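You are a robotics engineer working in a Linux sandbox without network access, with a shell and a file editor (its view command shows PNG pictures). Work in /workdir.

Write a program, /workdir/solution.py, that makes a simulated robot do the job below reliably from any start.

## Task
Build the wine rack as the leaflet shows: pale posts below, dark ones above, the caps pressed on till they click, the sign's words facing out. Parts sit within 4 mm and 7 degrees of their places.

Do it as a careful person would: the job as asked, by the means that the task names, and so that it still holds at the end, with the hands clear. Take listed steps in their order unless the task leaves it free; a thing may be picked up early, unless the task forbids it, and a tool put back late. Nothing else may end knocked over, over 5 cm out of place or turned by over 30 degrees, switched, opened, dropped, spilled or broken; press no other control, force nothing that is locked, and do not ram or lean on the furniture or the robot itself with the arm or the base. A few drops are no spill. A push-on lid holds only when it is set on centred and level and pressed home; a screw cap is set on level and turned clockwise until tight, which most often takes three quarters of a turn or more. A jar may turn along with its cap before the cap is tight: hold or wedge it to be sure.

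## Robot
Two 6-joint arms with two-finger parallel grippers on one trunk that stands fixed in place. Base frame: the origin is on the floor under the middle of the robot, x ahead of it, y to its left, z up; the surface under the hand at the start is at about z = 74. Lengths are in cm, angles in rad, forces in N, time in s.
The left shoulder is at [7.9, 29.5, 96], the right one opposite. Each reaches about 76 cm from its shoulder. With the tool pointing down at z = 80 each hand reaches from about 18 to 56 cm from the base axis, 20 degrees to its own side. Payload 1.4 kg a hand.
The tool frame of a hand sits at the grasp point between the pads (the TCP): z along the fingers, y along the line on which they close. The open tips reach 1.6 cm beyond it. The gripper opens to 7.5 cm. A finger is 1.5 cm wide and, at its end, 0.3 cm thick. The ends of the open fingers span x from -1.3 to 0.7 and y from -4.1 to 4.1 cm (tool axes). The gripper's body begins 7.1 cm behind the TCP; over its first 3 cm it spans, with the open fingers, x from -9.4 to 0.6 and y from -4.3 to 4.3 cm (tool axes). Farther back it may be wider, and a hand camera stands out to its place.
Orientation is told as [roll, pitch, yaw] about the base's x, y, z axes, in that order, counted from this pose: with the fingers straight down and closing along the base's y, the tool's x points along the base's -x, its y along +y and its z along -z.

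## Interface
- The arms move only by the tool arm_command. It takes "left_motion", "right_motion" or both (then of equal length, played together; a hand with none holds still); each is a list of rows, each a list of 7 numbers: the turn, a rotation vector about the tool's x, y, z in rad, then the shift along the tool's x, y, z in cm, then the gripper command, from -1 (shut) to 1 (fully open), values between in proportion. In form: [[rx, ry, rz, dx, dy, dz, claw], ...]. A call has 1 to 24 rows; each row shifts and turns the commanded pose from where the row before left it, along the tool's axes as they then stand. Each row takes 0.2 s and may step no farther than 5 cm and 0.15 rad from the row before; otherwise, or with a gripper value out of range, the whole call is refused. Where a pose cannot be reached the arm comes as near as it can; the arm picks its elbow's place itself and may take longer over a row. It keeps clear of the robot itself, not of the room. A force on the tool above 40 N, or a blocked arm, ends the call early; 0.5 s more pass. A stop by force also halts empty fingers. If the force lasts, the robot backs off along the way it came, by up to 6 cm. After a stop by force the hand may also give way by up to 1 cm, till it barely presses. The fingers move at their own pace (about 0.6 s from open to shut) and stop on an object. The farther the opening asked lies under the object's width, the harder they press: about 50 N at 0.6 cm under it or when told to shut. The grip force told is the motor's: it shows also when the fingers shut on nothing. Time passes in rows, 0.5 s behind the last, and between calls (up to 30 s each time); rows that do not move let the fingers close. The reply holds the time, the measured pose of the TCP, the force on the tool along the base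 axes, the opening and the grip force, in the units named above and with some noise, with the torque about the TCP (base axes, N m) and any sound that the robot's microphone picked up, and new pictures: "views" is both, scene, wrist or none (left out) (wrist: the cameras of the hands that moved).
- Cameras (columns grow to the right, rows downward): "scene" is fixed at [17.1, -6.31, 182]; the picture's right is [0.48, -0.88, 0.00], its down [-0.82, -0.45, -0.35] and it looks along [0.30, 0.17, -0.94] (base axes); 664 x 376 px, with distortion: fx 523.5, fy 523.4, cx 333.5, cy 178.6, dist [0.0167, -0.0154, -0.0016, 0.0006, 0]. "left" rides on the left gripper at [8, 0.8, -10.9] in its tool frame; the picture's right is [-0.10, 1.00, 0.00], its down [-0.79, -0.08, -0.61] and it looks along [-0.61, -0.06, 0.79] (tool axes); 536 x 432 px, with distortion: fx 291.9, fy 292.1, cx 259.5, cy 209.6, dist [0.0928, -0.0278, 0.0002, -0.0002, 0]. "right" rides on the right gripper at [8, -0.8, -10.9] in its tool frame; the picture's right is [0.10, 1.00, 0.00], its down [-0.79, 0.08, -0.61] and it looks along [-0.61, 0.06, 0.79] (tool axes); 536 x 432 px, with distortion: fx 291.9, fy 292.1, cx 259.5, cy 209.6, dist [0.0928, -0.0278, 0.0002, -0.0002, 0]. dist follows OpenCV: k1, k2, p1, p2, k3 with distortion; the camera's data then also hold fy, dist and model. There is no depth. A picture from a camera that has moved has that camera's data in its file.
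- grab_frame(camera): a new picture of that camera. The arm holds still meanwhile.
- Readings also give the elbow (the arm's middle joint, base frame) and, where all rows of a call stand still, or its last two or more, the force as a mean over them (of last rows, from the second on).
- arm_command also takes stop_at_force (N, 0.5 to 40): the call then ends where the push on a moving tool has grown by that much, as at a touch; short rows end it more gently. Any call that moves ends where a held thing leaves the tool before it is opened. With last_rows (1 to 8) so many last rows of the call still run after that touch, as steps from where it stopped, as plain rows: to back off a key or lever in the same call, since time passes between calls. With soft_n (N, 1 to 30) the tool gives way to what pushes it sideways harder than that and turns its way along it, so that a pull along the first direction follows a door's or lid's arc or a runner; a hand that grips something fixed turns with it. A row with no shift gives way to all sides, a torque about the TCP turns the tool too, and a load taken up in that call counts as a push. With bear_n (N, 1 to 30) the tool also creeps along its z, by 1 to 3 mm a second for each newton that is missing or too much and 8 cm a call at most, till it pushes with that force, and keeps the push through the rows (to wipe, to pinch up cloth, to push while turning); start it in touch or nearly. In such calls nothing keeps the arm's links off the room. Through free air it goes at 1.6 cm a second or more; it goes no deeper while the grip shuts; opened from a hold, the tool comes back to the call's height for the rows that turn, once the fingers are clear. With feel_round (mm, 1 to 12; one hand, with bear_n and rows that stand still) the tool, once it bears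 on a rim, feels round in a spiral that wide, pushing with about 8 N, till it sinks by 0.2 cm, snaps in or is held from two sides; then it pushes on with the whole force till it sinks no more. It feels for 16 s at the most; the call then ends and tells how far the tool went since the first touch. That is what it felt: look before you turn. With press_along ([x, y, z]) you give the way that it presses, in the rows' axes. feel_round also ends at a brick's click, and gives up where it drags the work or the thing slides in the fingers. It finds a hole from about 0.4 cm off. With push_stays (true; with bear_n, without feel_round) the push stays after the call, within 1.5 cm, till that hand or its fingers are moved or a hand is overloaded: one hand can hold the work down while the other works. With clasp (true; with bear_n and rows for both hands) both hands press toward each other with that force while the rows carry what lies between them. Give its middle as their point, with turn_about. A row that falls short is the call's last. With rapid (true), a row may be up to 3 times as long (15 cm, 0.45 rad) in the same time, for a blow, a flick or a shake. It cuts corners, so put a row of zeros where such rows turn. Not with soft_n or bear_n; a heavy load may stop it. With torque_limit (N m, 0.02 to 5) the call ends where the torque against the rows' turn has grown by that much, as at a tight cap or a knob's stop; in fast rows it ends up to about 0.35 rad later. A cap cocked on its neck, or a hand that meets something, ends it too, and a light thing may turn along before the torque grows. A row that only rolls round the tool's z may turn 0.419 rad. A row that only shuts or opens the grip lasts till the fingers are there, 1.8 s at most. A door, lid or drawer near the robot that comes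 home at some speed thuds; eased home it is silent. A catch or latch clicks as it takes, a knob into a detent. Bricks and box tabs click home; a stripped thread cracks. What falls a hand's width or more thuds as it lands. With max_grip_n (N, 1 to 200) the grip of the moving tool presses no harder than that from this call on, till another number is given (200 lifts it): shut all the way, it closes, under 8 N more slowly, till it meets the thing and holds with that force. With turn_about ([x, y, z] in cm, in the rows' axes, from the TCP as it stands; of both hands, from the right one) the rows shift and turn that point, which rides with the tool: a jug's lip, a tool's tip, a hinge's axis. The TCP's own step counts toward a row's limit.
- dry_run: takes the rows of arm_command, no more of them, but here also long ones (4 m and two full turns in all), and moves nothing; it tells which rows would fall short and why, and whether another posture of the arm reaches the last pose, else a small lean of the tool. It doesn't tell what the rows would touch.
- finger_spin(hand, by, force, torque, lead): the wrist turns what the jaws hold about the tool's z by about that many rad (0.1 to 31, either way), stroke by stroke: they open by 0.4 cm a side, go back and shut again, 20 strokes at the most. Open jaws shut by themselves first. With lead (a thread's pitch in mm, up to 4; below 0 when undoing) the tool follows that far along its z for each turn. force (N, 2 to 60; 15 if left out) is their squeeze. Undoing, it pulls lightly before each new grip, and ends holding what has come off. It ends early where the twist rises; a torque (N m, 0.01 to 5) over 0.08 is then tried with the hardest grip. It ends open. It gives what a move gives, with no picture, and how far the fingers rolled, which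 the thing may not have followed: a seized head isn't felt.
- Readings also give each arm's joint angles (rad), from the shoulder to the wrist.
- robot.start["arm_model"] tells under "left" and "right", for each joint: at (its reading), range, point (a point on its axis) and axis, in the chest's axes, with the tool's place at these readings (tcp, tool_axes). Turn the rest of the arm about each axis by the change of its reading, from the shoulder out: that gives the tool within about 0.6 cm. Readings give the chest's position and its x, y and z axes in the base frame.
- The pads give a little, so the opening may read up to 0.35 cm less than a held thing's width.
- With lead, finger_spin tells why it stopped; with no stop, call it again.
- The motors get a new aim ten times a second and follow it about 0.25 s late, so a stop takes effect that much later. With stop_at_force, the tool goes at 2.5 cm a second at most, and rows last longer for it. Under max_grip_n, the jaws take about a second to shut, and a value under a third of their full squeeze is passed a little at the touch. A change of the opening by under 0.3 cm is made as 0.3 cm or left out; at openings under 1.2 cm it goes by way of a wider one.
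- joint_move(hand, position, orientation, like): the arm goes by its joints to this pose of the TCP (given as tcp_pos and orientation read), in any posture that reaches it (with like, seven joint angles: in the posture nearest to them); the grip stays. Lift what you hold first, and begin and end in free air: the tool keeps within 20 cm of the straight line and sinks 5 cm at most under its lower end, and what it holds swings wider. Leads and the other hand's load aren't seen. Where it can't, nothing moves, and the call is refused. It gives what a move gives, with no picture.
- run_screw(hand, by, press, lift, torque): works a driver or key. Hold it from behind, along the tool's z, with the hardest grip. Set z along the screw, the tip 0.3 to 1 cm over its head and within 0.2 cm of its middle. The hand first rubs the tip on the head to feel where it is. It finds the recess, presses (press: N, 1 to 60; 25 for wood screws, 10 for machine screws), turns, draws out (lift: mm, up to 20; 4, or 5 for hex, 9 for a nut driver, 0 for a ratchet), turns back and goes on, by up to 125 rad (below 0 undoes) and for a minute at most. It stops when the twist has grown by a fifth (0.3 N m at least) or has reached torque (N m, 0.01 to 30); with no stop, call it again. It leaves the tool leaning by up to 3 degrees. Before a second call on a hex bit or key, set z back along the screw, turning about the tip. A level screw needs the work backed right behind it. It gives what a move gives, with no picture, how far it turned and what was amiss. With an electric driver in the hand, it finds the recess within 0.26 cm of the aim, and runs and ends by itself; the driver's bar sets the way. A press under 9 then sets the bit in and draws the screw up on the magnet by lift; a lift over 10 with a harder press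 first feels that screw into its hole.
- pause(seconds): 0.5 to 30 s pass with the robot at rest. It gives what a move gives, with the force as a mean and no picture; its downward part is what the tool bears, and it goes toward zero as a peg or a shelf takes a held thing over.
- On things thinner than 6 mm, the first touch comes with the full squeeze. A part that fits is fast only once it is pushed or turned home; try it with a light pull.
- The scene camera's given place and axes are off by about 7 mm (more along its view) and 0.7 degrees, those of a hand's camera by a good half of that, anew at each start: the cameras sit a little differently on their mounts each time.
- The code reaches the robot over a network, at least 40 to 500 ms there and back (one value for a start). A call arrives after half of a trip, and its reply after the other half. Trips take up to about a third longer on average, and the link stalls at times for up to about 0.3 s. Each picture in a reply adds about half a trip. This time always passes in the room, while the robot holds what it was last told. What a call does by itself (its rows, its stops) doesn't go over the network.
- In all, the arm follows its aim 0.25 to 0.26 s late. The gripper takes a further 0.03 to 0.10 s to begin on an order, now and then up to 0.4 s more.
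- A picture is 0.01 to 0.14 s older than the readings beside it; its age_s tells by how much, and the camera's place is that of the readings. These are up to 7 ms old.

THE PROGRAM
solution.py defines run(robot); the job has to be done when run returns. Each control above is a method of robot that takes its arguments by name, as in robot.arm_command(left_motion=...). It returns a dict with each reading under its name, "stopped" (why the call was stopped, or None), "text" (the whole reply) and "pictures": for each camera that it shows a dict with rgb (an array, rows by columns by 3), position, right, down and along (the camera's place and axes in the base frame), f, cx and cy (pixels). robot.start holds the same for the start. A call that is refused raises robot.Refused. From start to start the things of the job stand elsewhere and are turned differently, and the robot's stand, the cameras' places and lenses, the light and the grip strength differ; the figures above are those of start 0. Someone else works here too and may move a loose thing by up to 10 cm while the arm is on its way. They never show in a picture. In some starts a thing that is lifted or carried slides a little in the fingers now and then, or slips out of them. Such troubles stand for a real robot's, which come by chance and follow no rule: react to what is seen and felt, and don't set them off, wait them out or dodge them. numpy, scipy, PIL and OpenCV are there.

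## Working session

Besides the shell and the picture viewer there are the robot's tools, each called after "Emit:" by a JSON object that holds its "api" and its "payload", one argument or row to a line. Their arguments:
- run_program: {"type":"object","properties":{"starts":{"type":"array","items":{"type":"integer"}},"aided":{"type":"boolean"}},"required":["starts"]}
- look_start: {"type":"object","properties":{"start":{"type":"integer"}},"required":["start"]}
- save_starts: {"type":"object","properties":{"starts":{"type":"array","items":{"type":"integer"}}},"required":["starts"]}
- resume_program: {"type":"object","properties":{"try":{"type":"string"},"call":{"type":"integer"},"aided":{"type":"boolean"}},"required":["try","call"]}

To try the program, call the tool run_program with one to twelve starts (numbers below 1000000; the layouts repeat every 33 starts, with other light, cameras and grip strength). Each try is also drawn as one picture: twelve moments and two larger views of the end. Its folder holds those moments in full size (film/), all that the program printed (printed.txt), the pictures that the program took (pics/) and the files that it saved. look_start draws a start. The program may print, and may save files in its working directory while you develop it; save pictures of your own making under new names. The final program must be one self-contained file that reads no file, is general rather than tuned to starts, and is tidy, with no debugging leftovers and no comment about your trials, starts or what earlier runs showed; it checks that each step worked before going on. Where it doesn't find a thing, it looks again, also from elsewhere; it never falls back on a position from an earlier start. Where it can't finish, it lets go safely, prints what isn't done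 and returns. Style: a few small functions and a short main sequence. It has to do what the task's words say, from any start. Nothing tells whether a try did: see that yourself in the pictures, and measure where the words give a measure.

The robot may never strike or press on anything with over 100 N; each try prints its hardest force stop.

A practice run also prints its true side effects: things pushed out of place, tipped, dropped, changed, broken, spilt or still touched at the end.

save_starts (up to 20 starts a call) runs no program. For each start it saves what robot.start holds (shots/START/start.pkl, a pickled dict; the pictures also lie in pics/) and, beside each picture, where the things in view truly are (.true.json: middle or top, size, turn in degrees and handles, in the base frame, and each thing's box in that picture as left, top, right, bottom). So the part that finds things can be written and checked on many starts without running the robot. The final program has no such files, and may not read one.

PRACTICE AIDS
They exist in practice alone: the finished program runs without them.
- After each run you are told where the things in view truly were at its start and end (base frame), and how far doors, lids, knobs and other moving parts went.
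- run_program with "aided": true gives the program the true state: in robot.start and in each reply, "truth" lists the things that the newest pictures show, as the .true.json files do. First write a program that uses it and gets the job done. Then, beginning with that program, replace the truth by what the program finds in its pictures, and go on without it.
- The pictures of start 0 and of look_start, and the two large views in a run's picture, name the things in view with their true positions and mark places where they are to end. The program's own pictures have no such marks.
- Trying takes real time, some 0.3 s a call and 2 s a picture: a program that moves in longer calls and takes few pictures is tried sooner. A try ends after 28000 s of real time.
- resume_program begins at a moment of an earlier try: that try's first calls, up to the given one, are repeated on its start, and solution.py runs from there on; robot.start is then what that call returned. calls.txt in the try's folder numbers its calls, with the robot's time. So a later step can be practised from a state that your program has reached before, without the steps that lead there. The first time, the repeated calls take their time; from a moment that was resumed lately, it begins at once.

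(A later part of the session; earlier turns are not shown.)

```bash
cd /workdir; cat src/d_vision.py src/e_scene.py
```

```text
# ---------------------------------------------------------------- pictures

# A colour is log(red/green), log(blue/green) and log(green), against the table's. For each surface:
# its paint, mean and spread, and how the first number goes with the third and the second with the first.
COLOURS = [(WOOD, (0.24, -0.38, -0.45), (0.04, 0.055, 0.35), (-0.08, -2.2)),
           (WOOD, (0.16, -0.28, -0.30), (0.03, 0.045, 0.30), (-0.10, -1.8)),
           (DARK, (0.31, -0.24, -1.10), (0.07, 0.045, 0.30), (-0.16, -1.2)),
           (DARK, (0.40, -0.31, -1.60), (0.10, 0.100, 0.40), (-0.20, -0.8)),
           (DARK, (0.58, -0.80, -2.20), (0.17, 0.350, 0.40), (-0.30, -0.2)),
           (BRASS, (0.28, -1.20, -0.60), (0.05, 0.250, 0.35), (-0.07, -5.0)),
           (BRASS, (0.42, -1.20, -1.20), (0.08, 0.300, 0.50), (-0.35, -0.2)),
           (BLUE, (-0.18, 0.19, -1.12), (0.04, 0.040, 0.30), (-0.05, -0.5)),
           (BLACK, (0.00, 0.00, -1.30), (0.04, 0.060, 0.35), (-0.05, -1.2)),
           (GREY, (0.00, 0.00, 0.00), (0.02, 0.025, 0.27), (-0.06, -1.3)),
           (OTHER, (0.09, -0.10, -0.10), (0.03, 0.045, 0.28), (-0.07, -1.2)),
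           (OTHER, (0.06, -0.13, -0.10), (0.02, 0.025, 0.25), (-0.05, -1.0)),
           (OTHER, (-0.19, -0.05, -0.15), (0.03, 0.040, 0.30), (0.10, 1.5))]
LOW, STEP, BINS = np.array([-0.4, -2.2, -3.0]), np.array([0.015, 0.025, 0.15]), np.array([94, 104, 27])


def colour_table():
    """The chance of each paint for every colour."""
    cells = LOW + STEP * np.indices(BINS).reshape(3, -1).T
    table = np.zeros((7, len(cells)), np.float32)
    for paint, mean, spread, slopes in COLOURS:
        off = cells - mean
        off[:, :2] -= off[:, [2, 0]] * slopes
        table[paint] += (1 + ((off / spread) ** 2).sum(1) / 4) ** -3.5 / np.prod(spread)
    return table / table.sum(0)


PAINTS = colour_table()


def log_colours(rgb):
    r, g, b = cv2.split(cv2.log(cv2.GaussianBlur(rgb.astype(np.float32), (0, 0), 0.8) + 2))
    return cv2.merge([r - g, b - g, g])


class Camera(Frame):
    """A hand's camera: its mount on the tool, its lens and its colour cast."""

    def __init__(self, arm, picture):
        axes = np.c_[picture["right"], picture["down"], picture["along"]]
        super().__init__(inv(arm.reading) @ pose(picture["position"], Rot.from_matrix(axes).as_rotvec()), arm)
        self.size = picture["rgb"].shape[1::-1]
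        self.focus, self.centre = np.array([picture["f"], picture["fy"]]), np.array([picture["cx"], picture["cy"]])
        K = np.vstack([np.c_[np.diag(self.focus), self.centre], [0, 0, 1]])
        self.lens = cv2.initUndistortRectifyMap(K, np.array(picture["dist"]), None, K, self.size, cv2.CV_32FC1)
        inside = cv2.remap(np.ones(self.size[::-1], np.uint8), *self.lens, cv2.INTER_NEAREST)
        self.outside = cv2.erode(inside, np.ones((5, 5)), borderValue=0) == 0
        self.white = None

    def balance(self, pictures):
        """Takes the table's colour as white: what is bright and has the hue of the grey gripper."""
        samples = []
        for picture in pictures:
            colours = log_colours(picture["rgb"])
            grey = colours[-60:-10, 180:350].mean((0, 1))
            colours = colours[:200:3, ::3].reshape(-1, 3)
            samples.append(colours[(norm(colours[:, :2] - grey[:2]) < 0.15) & (colours[:, 2] > grey[2] + 0.6)])
        self.white = np.median(np.vstack(samples), 0)

    def fingertip(self, pictures):
        """The pixel of the shut fingers' tip: the top of what stays dark in all pictures."""
        green = [cv2.GaussianBlur(cv2.remap(p["rgb"][..., 1], *self.lens, cv2.INTER_LINEAR), (0, 0), 0.7)
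                 for p in pictures]
        dark = cv2.connectedComponents((np.max(green, 0) < 0.7 * np.exp(self.white[2])).astype(np.uint8))[1]
        fingers = dark[:, 200:320] == dark[380, 260]
        top = fingers.any(1).argmax()
        return np.array([200 + np.flatnonzero(fingers[top + 2]).mean(), top - 0.5])

    def project(self, T, points):
        """Pixels and depths of points, for the camera standing at T."""
        local = apply(inv(T), points)
        return local[..., :2] / np.maximum(local[..., 2:], 0.1) * self.focus + self.centre, local[..., 2]


def sample(image, pixels):
    pixels = np.clip(pixels, -1e4, 1e4).astype(np.float32)
    return cv2.remap(image, pixels, None, cv2.INTER_LINEAR, borderMode=cv2.BORDER_REPLICATE)


class View:
    """One picture without its distortion, with the chance of each paint and what the arms hide."""

    def __init__(self, owner, reply, other):
        camera, picture = owner.camera, reply["pictures"][owner.side]
        self.camera, self.reply, self.T = camera, reply, camera.world()
        self.rgb = cv2.remap(picture["rgb"].astype(np.float32), *camera.lens, cv2.INTER_CUBIC,
                             borderMode=cv2.BORDER_REPLICATE).clip(0, 255)
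        cell = np.clip((log_colours(self.rgb) - camera.white - LOW) / STEP + 0.5, 0, BINS - 1).astype(int)
        self.paint = PAINTS.take(cell @ [BINS[1] * BINS[2], BINS[2], 1], 1)
        self.blind = camera.outside.astype(np.uint8)
        for arm in (owner, other):
            for piece in gripper_pieces(arm.gap):
                pixels, depth = camera.project(self.T, apply(arm.world(), piece))
                if depth.min() > 1:
                    cv2.fillConvexPoly(self.blind, cv2.convexHull(pixels.astype(np.int32)), 1)
        for point, radius in zip(*other.spheres(other.q, limbs_only=True)):
            pixel, depth = camera.project(self.T, point)
            if depth > radius + 1:
                cv2.circle(self.blind, pixel.astype(int).tolist(), int(1.2 * radius * camera.focus[0] / depth), 1, -1)
        self.blind = self.taken = cv2.dilate(self.blind, np.ones((7, 7)))
        self.expected = np.full(self.blind.shape, GREY, np.uint8)

    def unexplained(self, paint):
        """For each pixel: 1 where it shows this paint and no known part does, -1 where it is bare of it."""
        known = cv2.dilate((self.expected == paint).astype(np.uint8), np.ones((5, 5))) | self.blind
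        return self.paint[paint] * (known == 0) - (1 - self.paint[paint]) * (self.taken == 0)

    def outline(self, parts):
        """Points on the parts' outlines that should show as a change of colour."""
        T, size, pieces = self.camera.world(), np.array(self.camera.size), []
        for n, part in enumerate(parts):
            shape, W = part.shape, part.world()
            pixels, depth = self.camera.project(T, apply(W, shape.points))
            low, high = (f.reduceat(np.c_[pixels, depth], shape.ends[:-1]) for f in (np.minimum, np.maximum))
            away = apply(W, shape.middles) - T[:3, 3]
            shown = (low[:, 2] > 2) & (high[:, :2] > 0).all(1) & (low[:, :2] < size).all(1) & ~part.covered()
            shown &= ~shape.level | (unit(away) @ W[:3, 2] < -0.3)
            for i in np.flatnonzero(shown):
                span = slice(shape.ends[i], shape.ends[i + 1])
                hull = cv2.convexHull(pixels[span].astype(np.float32), returnPoints=False)[:, 0]
                pieces.append((norm(away[i] * [1, 1, 1.3]) + shape.behind[i], n, shape.paints[i],
                               np.c_[pixels[span], shape.points[span]][np.r_[hull, hull[0]]]))
        if not pieces:
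            return None
        distances, owners, paints, rings = zip(*sorted(pieces, key=lambda piece: -piece[0]))
        drawn = np.full(size[::-1], -1, np.int32)
        for i, ring in enumerate(rings):
            cv2.fillConvexPoly(drawn, np.round(ring[:-1, :2] * 16).astype(np.int32), i, 8, 4)
        self.taken = self.blind | (drawn >= np.sum(np.array(distances) > BACKDROP))
        first, along = np.vstack([r[:-1] for r in rings]), np.vstack([np.diff(r, axis=0) for r in rings])
        length = np.clip(norm(along[:, :2]), 1e-6, 400)
        reached = np.cumsum(length)
        marks = np.arange(1, reached[-1], 4.0)
        edge = np.searchsorted(reached, marks)
        points = first[edge, 2:] + along[edge, 2:] * (1 - (reached[edge] - marks) / length[edge])[:, None]
        normals = unit(along[edge, :2])[:, ::-1] * [1, -1]
        piece = np.repeat(np.arange(len(rings)), [len(r) - 1 for r in rings])[edge]
        owner, paints = np.array(owners)[piece], np.array(paints + (GREY,))
        self.expected, worlds = paints.astype(np.uint8)[drawn], np.array([part.world() for part in parts])
        pixels = self.camera.project(T, apply(worlds[owner], points[:, None])[:, 0])[0]

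        def at(image, offset):
            x, y = np.clip(np.round(pixels + offset * normals), 0, size - 1).astype(int).T
            return image[y, x]
        paint, beyond = paints[piece], paints[at(drawn, 2)]
        keep = (at(drawn, -1.5) == piece) & (at(drawn, 2) < piece) & (at(self.blind, 0) == 0)
        keep &= (beyond != paint) & (paints[at(drawn, 3.5)] != paint)
        return Edges(self, parts, owner[keep], points[keep], normals[keep], paint[keep], beyond[keep])


class Edges:
    """Outline points of one view, and where along its normal each one is seen."""

    def __init__(self, view, parts, owner, points, normals, paint, beyond):
        self.view, self.parts, self.owner, self.points = view, parts, owner, points
        self.normals, self.paint, self.beyond = normals, paint, beyond
        self.seen, self.good, self.reach = None, None, None

    def place(self):
        """The points' pixels, and how far these move along the normals with a motion of the part."""
        camera = self.view.camera
        T, worlds = camera.world(), np.array([part.world() for part in self.parts])
        X = apply(worlds[self.owner], self.points[:, None])[:, 0]
        pixels, depth = camera.project(T, X)
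        push = np.c_[self.normals * camera.focus, -(self.normals * (pixels - camera.centre)).sum(1)]
        push = push / depth[:, None] @ T[:3, :3].T
        return pixels, np.c_[push, np.cross(X, push)]

    def search(self, reach):
        """Finds the step from each point's paint to another, within so many pixels."""
        view, pixels, rows = self.view, self.place()[0], np.arange(len(reach))

        def line(offsets):
            return pixels[:, None] + self.normals[:, None] * offsets[..., None]
        offsets = np.arange(-int(reach.max()) - 3, int(reach.max()) + 4.0)
        chance = np.zeros((len(rows), len(offsets)))
        for paint in np.unique(self.paint):
            chance[self.paint == paint] = sample(view.paint[paint], line(offsets)[self.paint == paint])
        hidden = sample(view.blind, line(offsets))
        mean = ndimage.uniform_filter1d(chance, 3)
        step, offsets = (mean[:, 1:-5] - mean[:, 5:-1]) * (hidden[:, 3:-3] == 0), offsets[3:-3]
        share = np.abs(offsets) / reach[:, None]
        best = (step * np.exp(-0.5 * share ** 2) * (share <= 1)).argmax(1)
        fine = np.arange(-3, 3.1, 0.5)
        across = line(offsets[best, None] + fine)
        colours = sum(sample(view.rgb, across + self.normals[:, None, ::-1] * [s, -s]) for s in (-1, 0, 1)) / 3
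        change = colours[:, -2:].mean(1) - colours[:, :2].mean(1)
        slope = np.einsum("nkc,nc->nk", colours[:, 2:] - colours[:, :-2], unit(change)).clip(0)
        slope = (slope - 0.4 * slope.max(1, keepdims=True)).clip(0) + 1e-6
        self.seen = line((offsets[best] + slope @ fine[1:-1] / slope.sum(1))[:, None])[:, 0]
        self.good, self.reach = (step[rows, best] > 0.3) & (share[rows, best] <= 1) & (norm(change) > 12), reach

    def misses(self):
        pixels, slopes = self.place()
        return ((pixels - self.seen) * self.normals).sum(1), slopes
# ---------------------------------------------------------------- the estimate of arms, cameras and parts

RESTING = np.array([1, 1, 0.03, 0.002, 0.002, 0.05])  # doubt about a part on the table, for 1 cm
SLIDING = np.array([0.8, 0.03, 0.6, 0.015, 0.1, 0.015])  # how far a held part may slide, in the tool's axes
MODEL_DOUBT = np.diag([0.015] * 3 + [0.001] * 3) ** 2  # what one picture cannot tell of a part


class Scene:
    """A Kalman filter over the arms' errors, the cameras' mounts and the poses of all parts."""

    def __init__(self):
        self.slots, self.cov, self.parts = {}, np.zeros((0, 0)), []

    def doubt(self, node, spread):
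        """Forgets how well a thing is known, and takes this spread instead."""
        if node not in self.slots:
            self.slots[node] = slice(len(self.cov), len(self.cov) + len(spread))
            self.cov = np.pad(self.cov, (0, len(spread)))
        own = self.slots[node]
        self.cov[own], self.cov[:, own] = 0, 0
        self.loosen(node, spread)

    def loosen(self, node, spread):
        own = self.slots[node]
        self.cov[own, own] += np.diag(np.square(spread))

    def unsettle(self, part, spread):
        """Adds doubt about a part along the base's axes."""
        own, axes = self.slots[part], np.kron(np.eye(2), part.world()[:3, :3])
        self.cov[own, own] += axes.T @ np.diag(np.square(spread)) @ axes

    def drift(self, arm, moved, scale=1.0):
        """An arm has moved by so many rad: the part of its error that depends on the posture fades."""
        kept = np.exp(-moved / 0.8 - 0.1)
        fade = np.ones(len(self.cov))
        fade[self.slots[arm]][DRIFT] = kept
        self.cov *= np.outer(fade, fade)
        arm.errors[DRIFT] *= kept
        fresh = np.zeros(len(ARM_DOUBT))
        fresh[DRIFT] = scale * ARM_DOUBT[DRIFT] * np.sqrt(1 - kept ** 2)
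        self.loosen(arm, fresh)

    def slopes(self, node):
        """How a thing moves with each number of the estimate."""
        J = np.zeros((6, len(self.cov)))
        while node is not None:
            J[:, self.slots[node]] = node.slopes()
            node = node.parent
        return J

    def links(self, edges):
        """For each part in a view: its points, and how it moves against the camera."""
        camera = self.slopes(edges.view.camera)
        return [(edges.parts[n], edges.owner == n, self.slopes(edges.parts[n]) - camera)
                for n in np.unique(edges.owner)]

    def spread(self, edges):
        """By how many pixels each outline point may be off."""
        slopes, variance = edges.place()[1], np.zeros(len(edges.owner))
        for _, own, J in self.links(edges):
            variance[own] = ((slopes[own] @ (J @ self.cov @ J.T)) * slopes[own]).sum(1)
        return np.sqrt(variance)

    def equations(self, matches, tolerance):
        H, b = np.zeros_like(self.cov), np.zeros(len(self.cov))
        for edges in matches:
            miss, slopes = edges.misses()
            scale = np.maximum(0.6, edges.reach * tolerance)
            weight = edges.good / (1 + (miss / scale) ** 2) ** 2 / (1.5 * scale) ** 2
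            for part, own, J in self.links(edges):
                weighted, frame = slopes[own].T * weight[own], part.slopes()
                A = weighted @ slopes[own]
                damp = J.T @ inv(np.eye(6) + A @ frame @ MODEL_DOUBT @ frame.T)
                H, b = H + damp @ A @ J, b + damp @ weighted @ miss[own]
        return H, b

    def snapshot(self):
        return {node: node.state() for node in self.slots}, self.cov.copy()

    def restore(self, snapshot, step=None):
        states, self.cov = snapshot[0], snapshot[1].copy()
        for node, own in self.slots.items():
            node.restore(states[node], np.zeros(own.stop - own.start) if step is None else step[own])

    def measure(self, J, miss, spread):
        """Takes in a measurement that the estimate misses by so much."""
        gain = self.cov @ J.T @ inv(J @ self.cov @ J.T + np.diag(np.square(spread)))
        self.restore(self.snapshot(), -gain @ miss)
        self.cov -= gain @ J @ self.cov

    def measure_mount(self, camera, pixel):
        """Sets a camera's mount by the pixel at which it sees the shut fingers' tip."""
        def tip(step):
            return camera.project(camera.T @ pose(step[:3], step[3:]), FINGERTIP)[0]
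        J = np.zeros((2, len(self.cov)))
        J[:, self.slots[camera]] = np.transpose([(tip(e * 1e-3) - tip(-e * 1e-3)) / 2e-3 for e in np.eye(6)])
        if norm(tip(np.zeros(6)) - pixel) < 30:
            self.measure(J, tip(np.zeros(6)) - pixel, [1.0, 1.2])

    def fit(self, views, first=0.0):
        """Moves the estimate, from a first step on, till the outlines lie on the pictures' edges.

        Gives for each part how many outline points should show, and how many of them do."""
        before, step, gain, tally = self.snapshot(), np.zeros(len(self.cov)) + first, np.eye(len(self.cov)), {}
        self.restore(before, step)
        for shrink in 0.45 ** np.arange(5):
            matches = [view.outline(self.parts) for view in views]
            matches = [edges for edges in matches if edges is not None and len(edges.owner)]
            for edges in matches:
                edges.search(np.maximum(3, shrink * np.minimum(3 * self.spread(edges) + 2, 60)))
            for tolerance in (0.7, 0.35, 0.2):
                H, b = self.equations(matches, tolerance)
                gain = inv(np.eye(len(H)) + self.cov @ H)
                step = gain @ self.cov @ (H @ step - b)
                self.restore(before, step)
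            if all(edges.reach.max() <= 4 for edges in matches):
                break
        self.cov = gain @ self.cov
        self.cov = (self.cov + self.cov.T) / 2
        for edges in matches:
            edges.view.T, edges.view.edges = edges.view.camera.world(), edges
            hit = edges.good & (np.abs(edges.misses()[0]) < 1.5)
            for part, own, _ in self.links(edges):
                tally[part] = tally.get(part, 0) + np.array([own.sum(), hit[own].sum()])
        return tally

    def refit(self, views, focus):
        """Fits the pictures; where they match badly, it begins anew with more doubt about the arms and one part."""
        before, trials, rng = self.snapshot(), [], np.random.default_rng(0)
        for attempt in range(9):
            self.restore(before)
            for view in views if attempt else []:
                self.drift(view.camera.parent, 1.0, 3)
            if attempt and focus:
                self.shake(focus)
            first = rng.multivariate_normal(np.zeros(len(self.cov)), self.cov - before[1], method="eigh", check_valid="ignore")
            tally = self.fit(views, first * (attempt > 1))
            (expected, hits), own = sum(tally.values(), np.zeros(2)), tally.get(focus, (0, 0))
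            gain = hits - expected / 3 + 3 * own[1] - own[0]
            trials.append((gain - bool(attempt) * (15 + 0.08 * abs(gain)), tally, self.snapshot()))
            if hits >= 0.6 * expected and (focus is None or share(tally, focus) > (0.4 if attempt else 0.68)):
                break
        _, tally, state = max(trials, key=lambda trial: trial[0])
        self.trials = [round(trial[0]) for trial in trials]  # dev
        self.restore(state)
        return tally

    def shake(self, part, scale=1.0):
        """Adds doubt about a part that may have slid on the table or in the fingers."""
        if part.parent is None:
            self.unsettle(part, scale * RESTING)
        else:
            self.loosen(part.parent, scale * SLIDING)


def share(tally, part):
    """How much of a part's outline was seen where it should be."""
    expected, hits = tally.get(part, (0, 0))
    return hits / (expected + 4)
```

```bash
cd /workdir; cat src/f_find.py src/g_space.py src/h_rig.py
```

```text
# ---------------------------------------------------------------- finding parts in a plan of the table

CELL = 0.4
PLAN = np.stack(np.meshgrid(np.arange(8, 84, CELL), np.arange(-64, 84, CELL), indexing="ij"), -1)


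def plan_view(views, paint, height):
    """From -1 to 1: how much the views agree that there is this paint at this height over the table."""
    points = np.dstack([PLAN, np.full(PLAN.shape[:2], TABLE + height)])
    total, weights = 0, 1e-2
    for view in views:
        pixels, depth = view.camera.project(view.T, points)
        weight = (sample(view.taken, pixels) == 0) * (depth > 5) * (35 / norm(points - view.T[:3, 3])) ** 4
        total, weights = total + weight * (2 * sample(view.paint[paint], pixels) - 1), weights + weight
    return (total / weights).astype(np.float32)


# For each kind: its paint, the heights at which that shows, its half length and half width.
LOOKS = {"base": (DARK, [BOARD], 16, 9.85), "mat": (BLUE, [MAT], 10.4, 9), "rail": (WOOD, [0, 1.4], 15.6, 1.1),
         "pale post": (WOOD, [1.5, 3.5, 5.5, 7.5], 0.8, 0.8), "dark post": (DARK, [1.5, 3.5, 5.5, 7.5], 0.8, 0.8),
         "cap": (BRASS, [0.5, 1.6], 0.8, 0.8), "stand": (WOOD, [0.4], 4.5, 2.05), "sign": (BLACK, [2.2, 4.0], 3.2, 0.4)}


def footprint(points, T, half, margin=0.0):
    """How much of each cell lies within a rectangle."""
    local = (points - T[:2, 3]) @ T[:2, :2]
    return np.clip((np.add(half, margin) - np.abs(local)) / CELL + 0.5, 0, 1).prod(-1)


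def table_edges(views):
    """The table's front edge (x) and its right and left edges (y)."""
    other = plan_view(views, OTHER, 0) - plan_view(views, GREY, 0)
    xs, ys = PLAN[:, 0, 0], PLAN[0, :, 1]
    front = xs[np.cumsum(other[:, np.abs(ys - 10) < 45].mean(1) + 0.1)[xs < 35].argmax()]
    across = np.cumsum(other[(xs > front + 3) & (xs < front + 35)].mean(0))
    return front, ys[across[ys < -30].argmax()], ys[np.where(ys > 40, across, np.inf).argmin()]


def candidates(views, kind, taken, edges):
    """Places at which the pictures look like a part of this kind, the likeliest first."""
    paint, heights, *half = LOOKS[kind]
    plan = np.mean([plan_view(views, paint, h) for h in heights], 0)
    for part in taken:
        plan -= (plan + 1) * footprint(PLAN, part.world(), LOOKS[part.kind][2:], 0.5)
    reach = np.arange(-int((norm(half) + 2) / CELL), int((norm(half) + 2) / CELL) + 1) * CELL
    cells = np.stack(np.meshgrid(reach, reach, indexing="ij"), -1)
    yaws, scores = np.arange(0, np.pi, 0.8 / half[0]) if half[0] > 1 else [0.0], []
    for yaw in yaws:
        inner, near, far = (footprint(cells, flat(0, 0, 0, yaw), half, margin) for margin in (0, 0.6, 1.4))
        kernel = 0.6 * inner / inner.sum() - 0.4 * (far - near) / (far - near).sum()
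        scores.append(cv2.filter2D(plan, -1, kernel.astype(np.float32), borderType=cv2.BORDER_CONSTANT))
    score, turn = np.max(scores, 0), np.argmax(scores, 0)
    score[(PLAN[..., 0] < edges[0]) | (PLAN[..., 1] < edges[1]) | (PLAN[..., 1] > edges[2])] = -1
    while True:
        best = np.unravel_index(score.argmax(), score.shape)
        T = flat(*PLAN[best], TABLE, yaws[turn[best]])
        yield score[best], T
        score[footprint(PLAN, T, 2 * np.array(half)) > 0] = -1


# ---------------------------------------------------------------- finding one part, however it lies

LIES = {"rail": [(k * QUARTER, 0, 0) for k in (1, 2, 3)], "sign": [(QUARTER, 0, 0)], "cap": [(0, QUARTER, 0), (0, np.pi, 0)],
        "pale post": [(0, QUARTER, 0)], "dark post": [(0, QUARTER, 0)]}  # the turns by which a kind can come to lie


class Traces:
    """What some views show of a kind's paints that no known part accounts for."""

    def __init__(self, views, kind):
        self.views, self.kind, self.shape = views, kind, SHAPES[kind]
        paints = set(self.shape.paints[~self.shape.level]) if "post" in kind else {LOOKS[kind][0]}
        self.maps = {paint: [view.unexplained(paint) for view in views] for paint in paints}

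    def votes(self, points, paint):
        """From -1 to 1: how much the views agree that there is such paint at these points."""
        total, weight = 0, 1
        for view, image in zip(self.views, self.maps[paint]):
            pixels, depth = view.camera.project(view.T, points)
            vote = sample(image, pixels) * (depth > 5)
            total, weight = total + vote, weight + np.abs(vote)
        return total / weight

    def sightings(self, edges, base):
        """Points on the table or the rack at which a paint shows, with that paint, the likeliest first."""
        plan, heights = PLAN[::2, ::2], np.r_[0.6:6:0.9, 6:29:1.4]
        grid = np.array([np.dstack([plan, np.full(plan.shape[:2], TABLE + height)]) for height in heights])
        x, y, z = np.moveaxis(grid, -1, 0)
        possible = (x > edges[0]) & (y > edges[1]) & (y < edges[2])
        possible &= (z < TABLE + 6) | (footprint(plan, base.T, LOOKS["base"][2:], 3) > 0)
        scores = np.array([[self.votes(plane, paint) for plane in grid] for paint in self.maps])
        scores = (ndimage.gaussian_filter(scores, (0, 0.5, 0.6, 0.6)) - (z - TABLE) / 300) * possible
        while scores.max() > 0.4:
            paint, *cell = np.unravel_index(scores.argmax(), scores.shape)
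            point = grid[tuple(cell)]
            log("sighting", self.kind, point, scores.max())  # dev
            yield point, list(self.maps)[paint]
            scores[..., norm(plan - point[:2]) < 6] = 0

    def poses(self, point, paint, space):
        """For each lie and heading, the pose around a point that fills the traces best and stays out of other things."""
        rng, shape, found = np.random.default_rng(0), self.shape, []
        piece = np.repeat(np.arange(len(shape.paints)), np.diff(shape.ends))
        inner = shape.middles[piece] + 0.85 * (shape.points - shape.middles[piece]) - shape.middle
        marks = {p: rng.permutation(inner[shape.paints[piece] == p])[:60 // len(self.maps)] for p in self.maps}
        cloud, spread = np.vstack(list(marks.values())), 0.6 / np.r_[1, 1, 1, [1.5, 0.75] * norm(inner).max(keepdims=True)]
        for lie, quarter in itertools.product([(0, 0, 0)] + LIES.get(self.kind, []), range(4)):
            guesses = np.c_[np.zeros((600, 3)), rng.normal(0, 0.08, 600), (quarter + rng.random(600)) * QUARTER]
            for turn in range(11):
                T = np.tile(np.eye(4), (len(guesses), 1, 1))
                T[:, :3, :3] = (Rot.from_euler("yz", guesses[:, 3:]) * Rot.from_rotvec(lie)).as_matrix()
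                if not turn:
                    guesses[:, :3] = point - apply(T, rng.choice(marks[paint], (600, 1)))[:, 0] * rng.random((600, 1)) ** 0.3
                T[:, :3, 3] = guesses[:, :3]
                scores = np.mean([self.votes(apply(T, marks[p]), p).mean(1) for p in marks], 0)
                scores += 0.2 * np.minimum(0, space.gaps(apply(T, cloud[::2]), 0.1).min(1))
                best = guesses[np.argsort(-scores)[:20]]
                guesses = np.vstack([best, np.repeat(best, 15, 0) + 0.8 ** turn * rng.normal(0, spread, (300, 5))])
            found.append((scores.max(), T[scores.argmax()] @ shift(*-shape.middle)))
        return sorted(found, key=lambda pair: -pair[0])


def best_match(parts, views, kind, poses):
    """Fits a part to all views at once from each of some poses; gives the one that matches best, and how well."""
    scene, part, views, trials = Scene(), Part(kind, np.eye(4)), [copy.copy(view) for view in views], []
    scene.parts = [Part(other.kind, other.world()) for other in parts] + [part]
    for other in scene.parts:
        scene.doubt(other, 0.15 * RESTING)
    for view in views:
        view.camera = copy.copy(view.camera)
        view.camera.parent, view.camera.T = None, view.T
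        scene.doubt(view.camera, [0.07] * 3 + [0.002] * 3)
    before, reach = scene.snapshot(), np.ptp(part.shape.points, axis=0) / 2
    spread = np.r_[0.3 + reach / 15, 0.25 / np.maximum(np.roll(reach, 1), np.roll(reach, 2)) * [1, 1, reach[0] != reach[1]]]
    for T in poses:
        scene.restore(before)
        part.T = T
        scene.doubt(part, spread)
        tally = scene.fit(views)
        expected, hits = tally.get(part, (0, 0))
        trials.append((hits - expected / 2, share(tally, part), part.T))
        log("   match", hits, expected, apply(part.T, part.shape.middle), part.T[:3, 0], part.T[:3, 2])  # dev
    return max(trials, key=lambda trial: trial[0])[1:]
# ---------------------------------------------------------------- keeping clear of things


def block(x, y, z, radius=0.0):
    """A box with these ranges and rounded edges: its pose, its half sizes without the rounding, the radius."""
    ranges = np.array([x, y, z], float)
    return shift(*ranges.mean(1)), np.ptp(ranges, axis=1) / 2 - radius, radius


def rod(radius, z, x=0.0, y=0.0):
    return block((x - radius, x + radius), (y - radius, y + radius), z, 0.7 * radius)


CORNERS = list(itertools.product((-SPAN, SPAN), ROWS))
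SOLIDS = {"base": [block((-16, 16), (-9.85, 9.85), (0, BOARD)), block((-4, 4), (SLOT - 0.75, SLOT + 0.75), (0, RIM))]
          + [rod(0.4, (0, BOARD + DOWEL), x, y) for x, y in CORNERS],
          "rail": [block((-15.6, 15.6), (-1.1, 1.1), (0, RAIL))],
          "pale post": [rod(1.1, (0, POST)), rod(0.4, (POST, POST + DOWEL))],
          "dark post": [rod(1.1, (0, POST)), rod(0.4, (POST, POST + DOWEL))],
          "cap": [rod(1.1, (0, CAP))],
          "sign": [block((-3.5, 3.5), (-0.3, 0.3), (0, 4.2))],
          "stand": [block((-4.5, 4.5), (-2.05, 2.05), (0, 0.4)), block((-3.75, 3.75), (-0.9, 0.9), (0, 1.45))],
          "mat": [block((-10.4, 10.4), (-9, 9), (0, MAT))]}
TRUNK = [block((-12, 15), (-42, 42), (60, 90)), block((-14, 3), (-12, 12), (60, 190))]
TOP = block((0, 200), (-200, 200), (0, TABLE))


def room(edges):
    """The table, the wall beside it and the space in which the leaflet leans."""
    front, right, _ = edges
    place, half, _ = block((0, 20), (right + 37, right + 93), (0, 32))
    leaflet = pose((front + 42, 0, TABLE), (0, 0.35, 0)) @ place, half, 0.0
    return [TOP, block((0, 200), (-200, right - 2), (0, 200)), leaflet]


def filling(kind):
    """Spheres (x, y, z, radius) that fill a part."""
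    spheres = []
    for T, half, radius in SOLIDS[kind]:
        size = max(0.6, half.min() + radius)
        ends = np.maximum(half + radius - size, 0)
        for point in itertools.product(*(np.linspace(-e, e, int(e / size + 1.5)) for e in ends)):
            spheres.append((*apply(T, point), 1.15 * size))
    return np.array(spheres)


class Space:
    """What stands in the way of an arm."""

    def __init__(self, arm, fixed, parts, spheres=()):
        self.arm = arm
        self.solids = fixed + [(shift(*point), np.zeros(3), radius) for point, radius in spheres]
        self.solids += [(part.world() @ T, half, radius) for part in parts for T, half, radius in SOLIDS[part.kind]]

    def gaps(self, points, radii=0.0):
        """For each set of spheres, the distance from every solid."""
        cloud, gaps = np.ascontiguousarray(points.reshape(-1, 3).T), []
        for T, half, radius in self.solids:
            over = np.abs(T[:3, :3].T @ cloud - (T[:3, 3] @ T[:3, :3])[:, None]) - half[:, None]
            gap = np.sqrt((np.maximum(over, 0) ** 2).sum(0)) + np.minimum(over.max(0), 0)
            gaps.append((gap.reshape(points.shape[:-1]) - radii).min(-1) - radius)
        return np.stack(gaps, -1)

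    def body(self, q):
        """The spheres of the arm and of what it holds."""
        points, radii = self.arm.spheres(q, None if self.arm.load else self.arm.opening)
        load = self.arm.load
        if load is not None:
            spheres = filling(load.kind)
            held = apply(self.arm.true_chain(q)[0] @ load.parent.T @ load.T, spheres[:, :3])
            points, radii = np.concatenate([points, held], -2), np.r_[radii, spheres[:, 3]]
        return points, radii

    def route(self, goal, margin=2.5, count=120):
        """Joint angles through which the arm gets to the goal; near its ends the way may be as tight as they are."""
        arm, rng = self.arm, np.random.default_rng(count)
        ends = np.array([arm.q, goal])
        end_points, end_gaps = self.body(ends)[0], self.gaps(*self.body(ends))

        def free(q):
            points, radii = self.body(q)
            away = norm(points[:, None] - end_points).max(-1)
            needed = np.minimum(margin, (end_gaps - 0.25 + 0.12 * away[..., None]).min(1))
            return (self.gaps(points, radii) > needed).all(1) & (np.isfinite(arm.strain(q)) | (away.min(1) < 10))

        def passable(a, b):
            sweep = norm(np.diff(self.body(np.linspace(a, b, 5))[0], axis=0)).max(1).sum()
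            return free(np.linspace(a, b, int(sweep / 1.5) + 3)).all()
        if passable(*ends):
            return [goal]
        T = arm.true_chain(ends)[0]
        lifts = [shift(0, 0, up) @ T @ shift(z=-back) for up in (0, 4, 9, 15, 22) for back in (0, 5, 10)]
        nodes = [arm.solve(np.array(lifts[1:]), ends)[0].reshape(-1, 6), [arm.parked]]
        for spread in (0.15, 0.3, 0.6):
            along = rng.uniform(-0.25, 1.25, (count, 1)).clip(0, 1)
            nodes.append(arm.q + along * (goal - arm.q) + rng.normal(0, spread, (count, 6)))
        nodes = np.vstack(nodes)
        nodes = np.vstack([ends, nodes[free(nodes)]])
        costs, passed = norm((nodes[:, None] - nodes) * [1, 1, 0.8, 0.6, 0.5, 0.4]) ** 1.15 + 0.1, set()
        for _ in range(3 * count):
            total, before = dijkstra(costs, indices=1, return_predecessors=True)
            if not np.isfinite(total[0]):
                break
            way = [0]
            while way[-1] != 1:
                way.append(before[way[-1]])
            for a, b in zip(way, way[1:]):
                if (a, b) not in passed and not passable(nodes[a], nodes[b]):
                    costs[a, b] = costs[b, a] = np.inf
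                    break
                passed.add((a, b))
            else:
                return list(nodes[way[1:]])
        if margin > 1.3:
            return self.route(goal, margin - 0.7, 2 * count)
        raise Trouble(f"the {arm.side} arm finds no free way")
# ---------------------------------------------------------------- moving and looking


class Rig:
    """The robot with all that is known of it and of the table."""

    def __init__(self, robot):
        self.robot, self.scene = robot, Scene()
        self.arms = [Arm(side, robot.start) for side in ("left", "right")]
        for arm in self.arms:
            self.scene.doubt(arm, ARM_DOUBT)
            self.scene.doubt(arm.camera, [0.3] * 3 + [0.006] * 3)
        self.fixed = [block((15, 200), (-200, 200), (0, TABLE + 15))]  # till the table has been seen
        self.edges, self.base, self.missing, self.steps = None, Part("base", np.eye(4)), [], []
        self.reply, self.sounds, self.seen, self.posts, self.stuck = robot.start, "", [], {}, []
        self.troubles, self.chance = 0, np.random.default_rng(0)

    def whim(self, shape):
        """Costs by chance that grow with each trouble, so that a step is not tried the same way again."""
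        return self.chance.random(shape) * max(0, self.troubles - 1)

    def other(self, arm):
        return self.arms[arm is self.arms[0]]

    def unknown(self):
        """The room in which the lost parts most likely are."""
        return [rod(11, (0, TABLE + part.shape.points[:, 2].max()), *part.T[:2, 3]) for part in self.missing if part.T[0, 3]]

    def space(self, arm):
        """All that is in an arm's way now."""
        other = self.other(arm)
        parts = [part for part in self.scene.parts if part is not arm.load]
        return Space(arm, TRUNK + self.fixed + self.unknown(), parts, other.coarse(other.q))

    def workspace(self, arm, without=None, parts=None):
        """What is in an arm's way while it works on a part, the other arm being parked."""
        other = self.other(arm)
        parts = [part for part in parts or self.scene.parts if part not in (arm.load, without)]
        return Space(arm, TRUNK + self.fixed[:2], parts, other.coarse(other.parked)[::2])

    def take(self, reply):
        self.reply = reply
        for arm in self.arms:
            before = arm.q
            arm.read(reply)
            if np.abs(arm.q - before).max() > 5e-4:
                self.scene.drift(arm, norm(arm.q - before))

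    def play(self, paths, rest=1, **options):
        """Leads arms through lists of joint angles, and lets them rest for some rows."""
        plans = {arm: arm.rows(path) for arm, path in paths.items()}
        count = max(len(rows) for rows, _ in plans.values()) + rest
        motions = {arm.side + "_motion": (rows + [[0.0] * 6 + rows[-1][6:]] * count)[:count]
                   for arm, (rows, _) in plans.items()}
        for first in range(0, count, 24):
            try:
                reply = self.robot.arm_command(**{hand: rows[first:first + 24] for hand, rows in motions.items()}, **options)
            except self.robot.Refused as refusal:
                self.halt(refusal)
            self.take(reply)
            self.sounds += " ".join(line for line in reply["text"].splitlines() if line.startswith("heard"))
            if reply["stopped"]:
                self.halt(reply["stopped"])
            if "out of reach" in reply["text"]:
                miss = max(norm(arm.chain(path[-1])[0][:3, 3] - arm.reading[:3, 3]) for arm, path in paths.items())
                return self.halt("a pose was out of reach" if miss > 1.5 else None)
        for arm, path in paths.items():
            arm.aim = path[-1]
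        return reply

    def halt(self, trouble):
        """A motion has ended early: the arms go on from where they are."""
        for arm in self.arms:
            arm.aim, arm.astray = arm.q, True
        if trouble:
            raise Trouble(trouble)

    def align(self, arm):
        """Commands an arm's aim outright, for rows only tell steps from a command that a stop has changed."""
        T, arm.astray = arm.chain(arm.aim)[0] @ DOWN, False
        angles = Rot.from_matrix(T[:3, :3]).as_euler("xyz")
        try:
            self.take(self.robot.joint_move(hand=arm.side, position=T[:3, 3].tolist(), orientation=angles.tolist(),
                                            like=np.insert(arm.aim, 2, 0).tolist()))
            log("aligned", arm.side, np.degrees(arm.q - arm.aim))  # dev
        except self.robot.Refused as refusal:
            raise Trouble(refusal)

    def move(self, arm, q, opening=None):
        """Goes to these joint angles around all that is in the way; the fingers open first or close last."""
        arm.opening = max(arm.opening, opening or 0.0)
        way = self.space(arm).route(q)
        log("move", arm.side, len(way), arm.true_chain(q)[0][:3, 3])  # dev
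        self.play({arm: arm.led([stop for stop in way for _ in range(2)])})
        miss = twist(inv(arm.world()) @ arm.true_chain(q)[0])
        if norm(miss[:3]) > 3 or norm(miss[3:]) > 0.12:
            self.halt(f"the {arm.side} arm did not get where it was sent")
        if opening is not None and opening < arm.opening:
            self.set_fingers(opening, arm)

    def follow(self, arm, path, learn=0.0):
        """Goes through joint angles close by; in free air it can learn how far the joints trail."""
        self.play({arm: arm.led(path)})
        arm.bias = np.clip(arm.bias + learn * (path[-1] - arm.q), -0.03, 0.03)
        log("   ", arm.side[0], len(path), "miss", arm.world()[:3, 3] - arm.true_chain(path[-1])[0][:3, 3], np.degrees(arm.q - path[-1]), arm.sense.astype(int), np.degrees(arm.bias) if learn else arm.force)  # dev

    def glide(self, arm, *poses, pace=1.2, learn=0.0):
        """Takes the tool straight from pose to pose."""
        path = []
        for start, end in zip((arm.world(), *poses), poses):
            step = twist(inv(start) @ end)
            count = int(max(norm(step[:3]) / pace, norm(step[3:]) / 0.06)) + 1
            path += [start @ pose(*np.split(step * (i + 1) / count, 2)) for i in range(count)]
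        self.follow(arm, arm.reach(path), learn)

    def hover(self, arm, T, points, within):
        """Comes down to a pose till these points of its load are in place, all joints sliding as they will below it."""
        for learn in (1.0, 0.7, 0.5, 0.5):
            back, q = arm.reach([shift(z=0.5) @ T, T])
            back -= 0.6 * FRICTION * np.sign(q - back + 3e-4 * arm.sense)
            self.follow(arm, [back, back, (back + q) / 2, q], learn)
            if norm((apply(arm.world() @ inv(T), points) - points) * [1, 1, 0.2]).max() < within:
                break

    def press(self, arm, force):
        """Pushes straight down for a moment."""
        lead = arm.yielding(arm.q, [0, 0, -force])
        self.play({arm: [arm.aim + part * lead for part in (0.4, 0.7, 1, 1, 1, 1, 0.6, 0.3, 0)]})

    def withdraw(self, arm, up=0.0, back=0.0):
        """Takes the tool up and back along its fingers, as far as it reaches with ease."""
        steps = [shift(z=t * up) @ arm.world() @ shift(z=-t * back) for t in np.linspace(0, 1, int(max(up, back) / 1.3) + 2)[1:]]
        q, reached = arm.solve(np.array(steps), arm.q)
        path = list(q[np.logical_and.accumulate(reached & np.isfinite(arm.strain(q)))])
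        if path:
            self.follow(arm, path)

    def lift_clear(self, arm):
        """Raises a load till it touches nothing."""
        for _ in range(4):
            space = self.workspace(arm)
            if space.gaps(*space.body(arm.q)).min() < 0.2:
                self.withdraw(arm, up=2)

    def relax(self, *arms):
        """Takes the strain out of the joints."""
        self.play({arm: [arm.q + arm.bias] for arm in arms}, rest=0)

    def set_fingers(self, opening, *arms):
        for arm in arms:
            arm.opening = opening
        self.play({arm: [arm.aim] for arm in arms}, rest=1)

    def shoot(self, *arms):
        """A reply with the pictures of these hands."""
        return self.play({arm: [arm.aim] for arm in arms}, rest=0, views="wrist")

    def views(self, reply):
        return [View(arm, reply, self.other(arm)) for arm in self.arms if arm.side in reply["pictures"]]

    def look(self, *arms, at=None):
        """Takes pictures and fits the estimate to them, with an eye on one part."""
        self.seen = self.views(self.shoot(*arms))
        tally = self.scene.refit(self.seen, at)
        log("refit", self.scene.trials) if len(self.scene.trials) > 1 and np.argmax(self.scene.trials) else None  # dev
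        snap(self, tally)  # dev
        return tally
```

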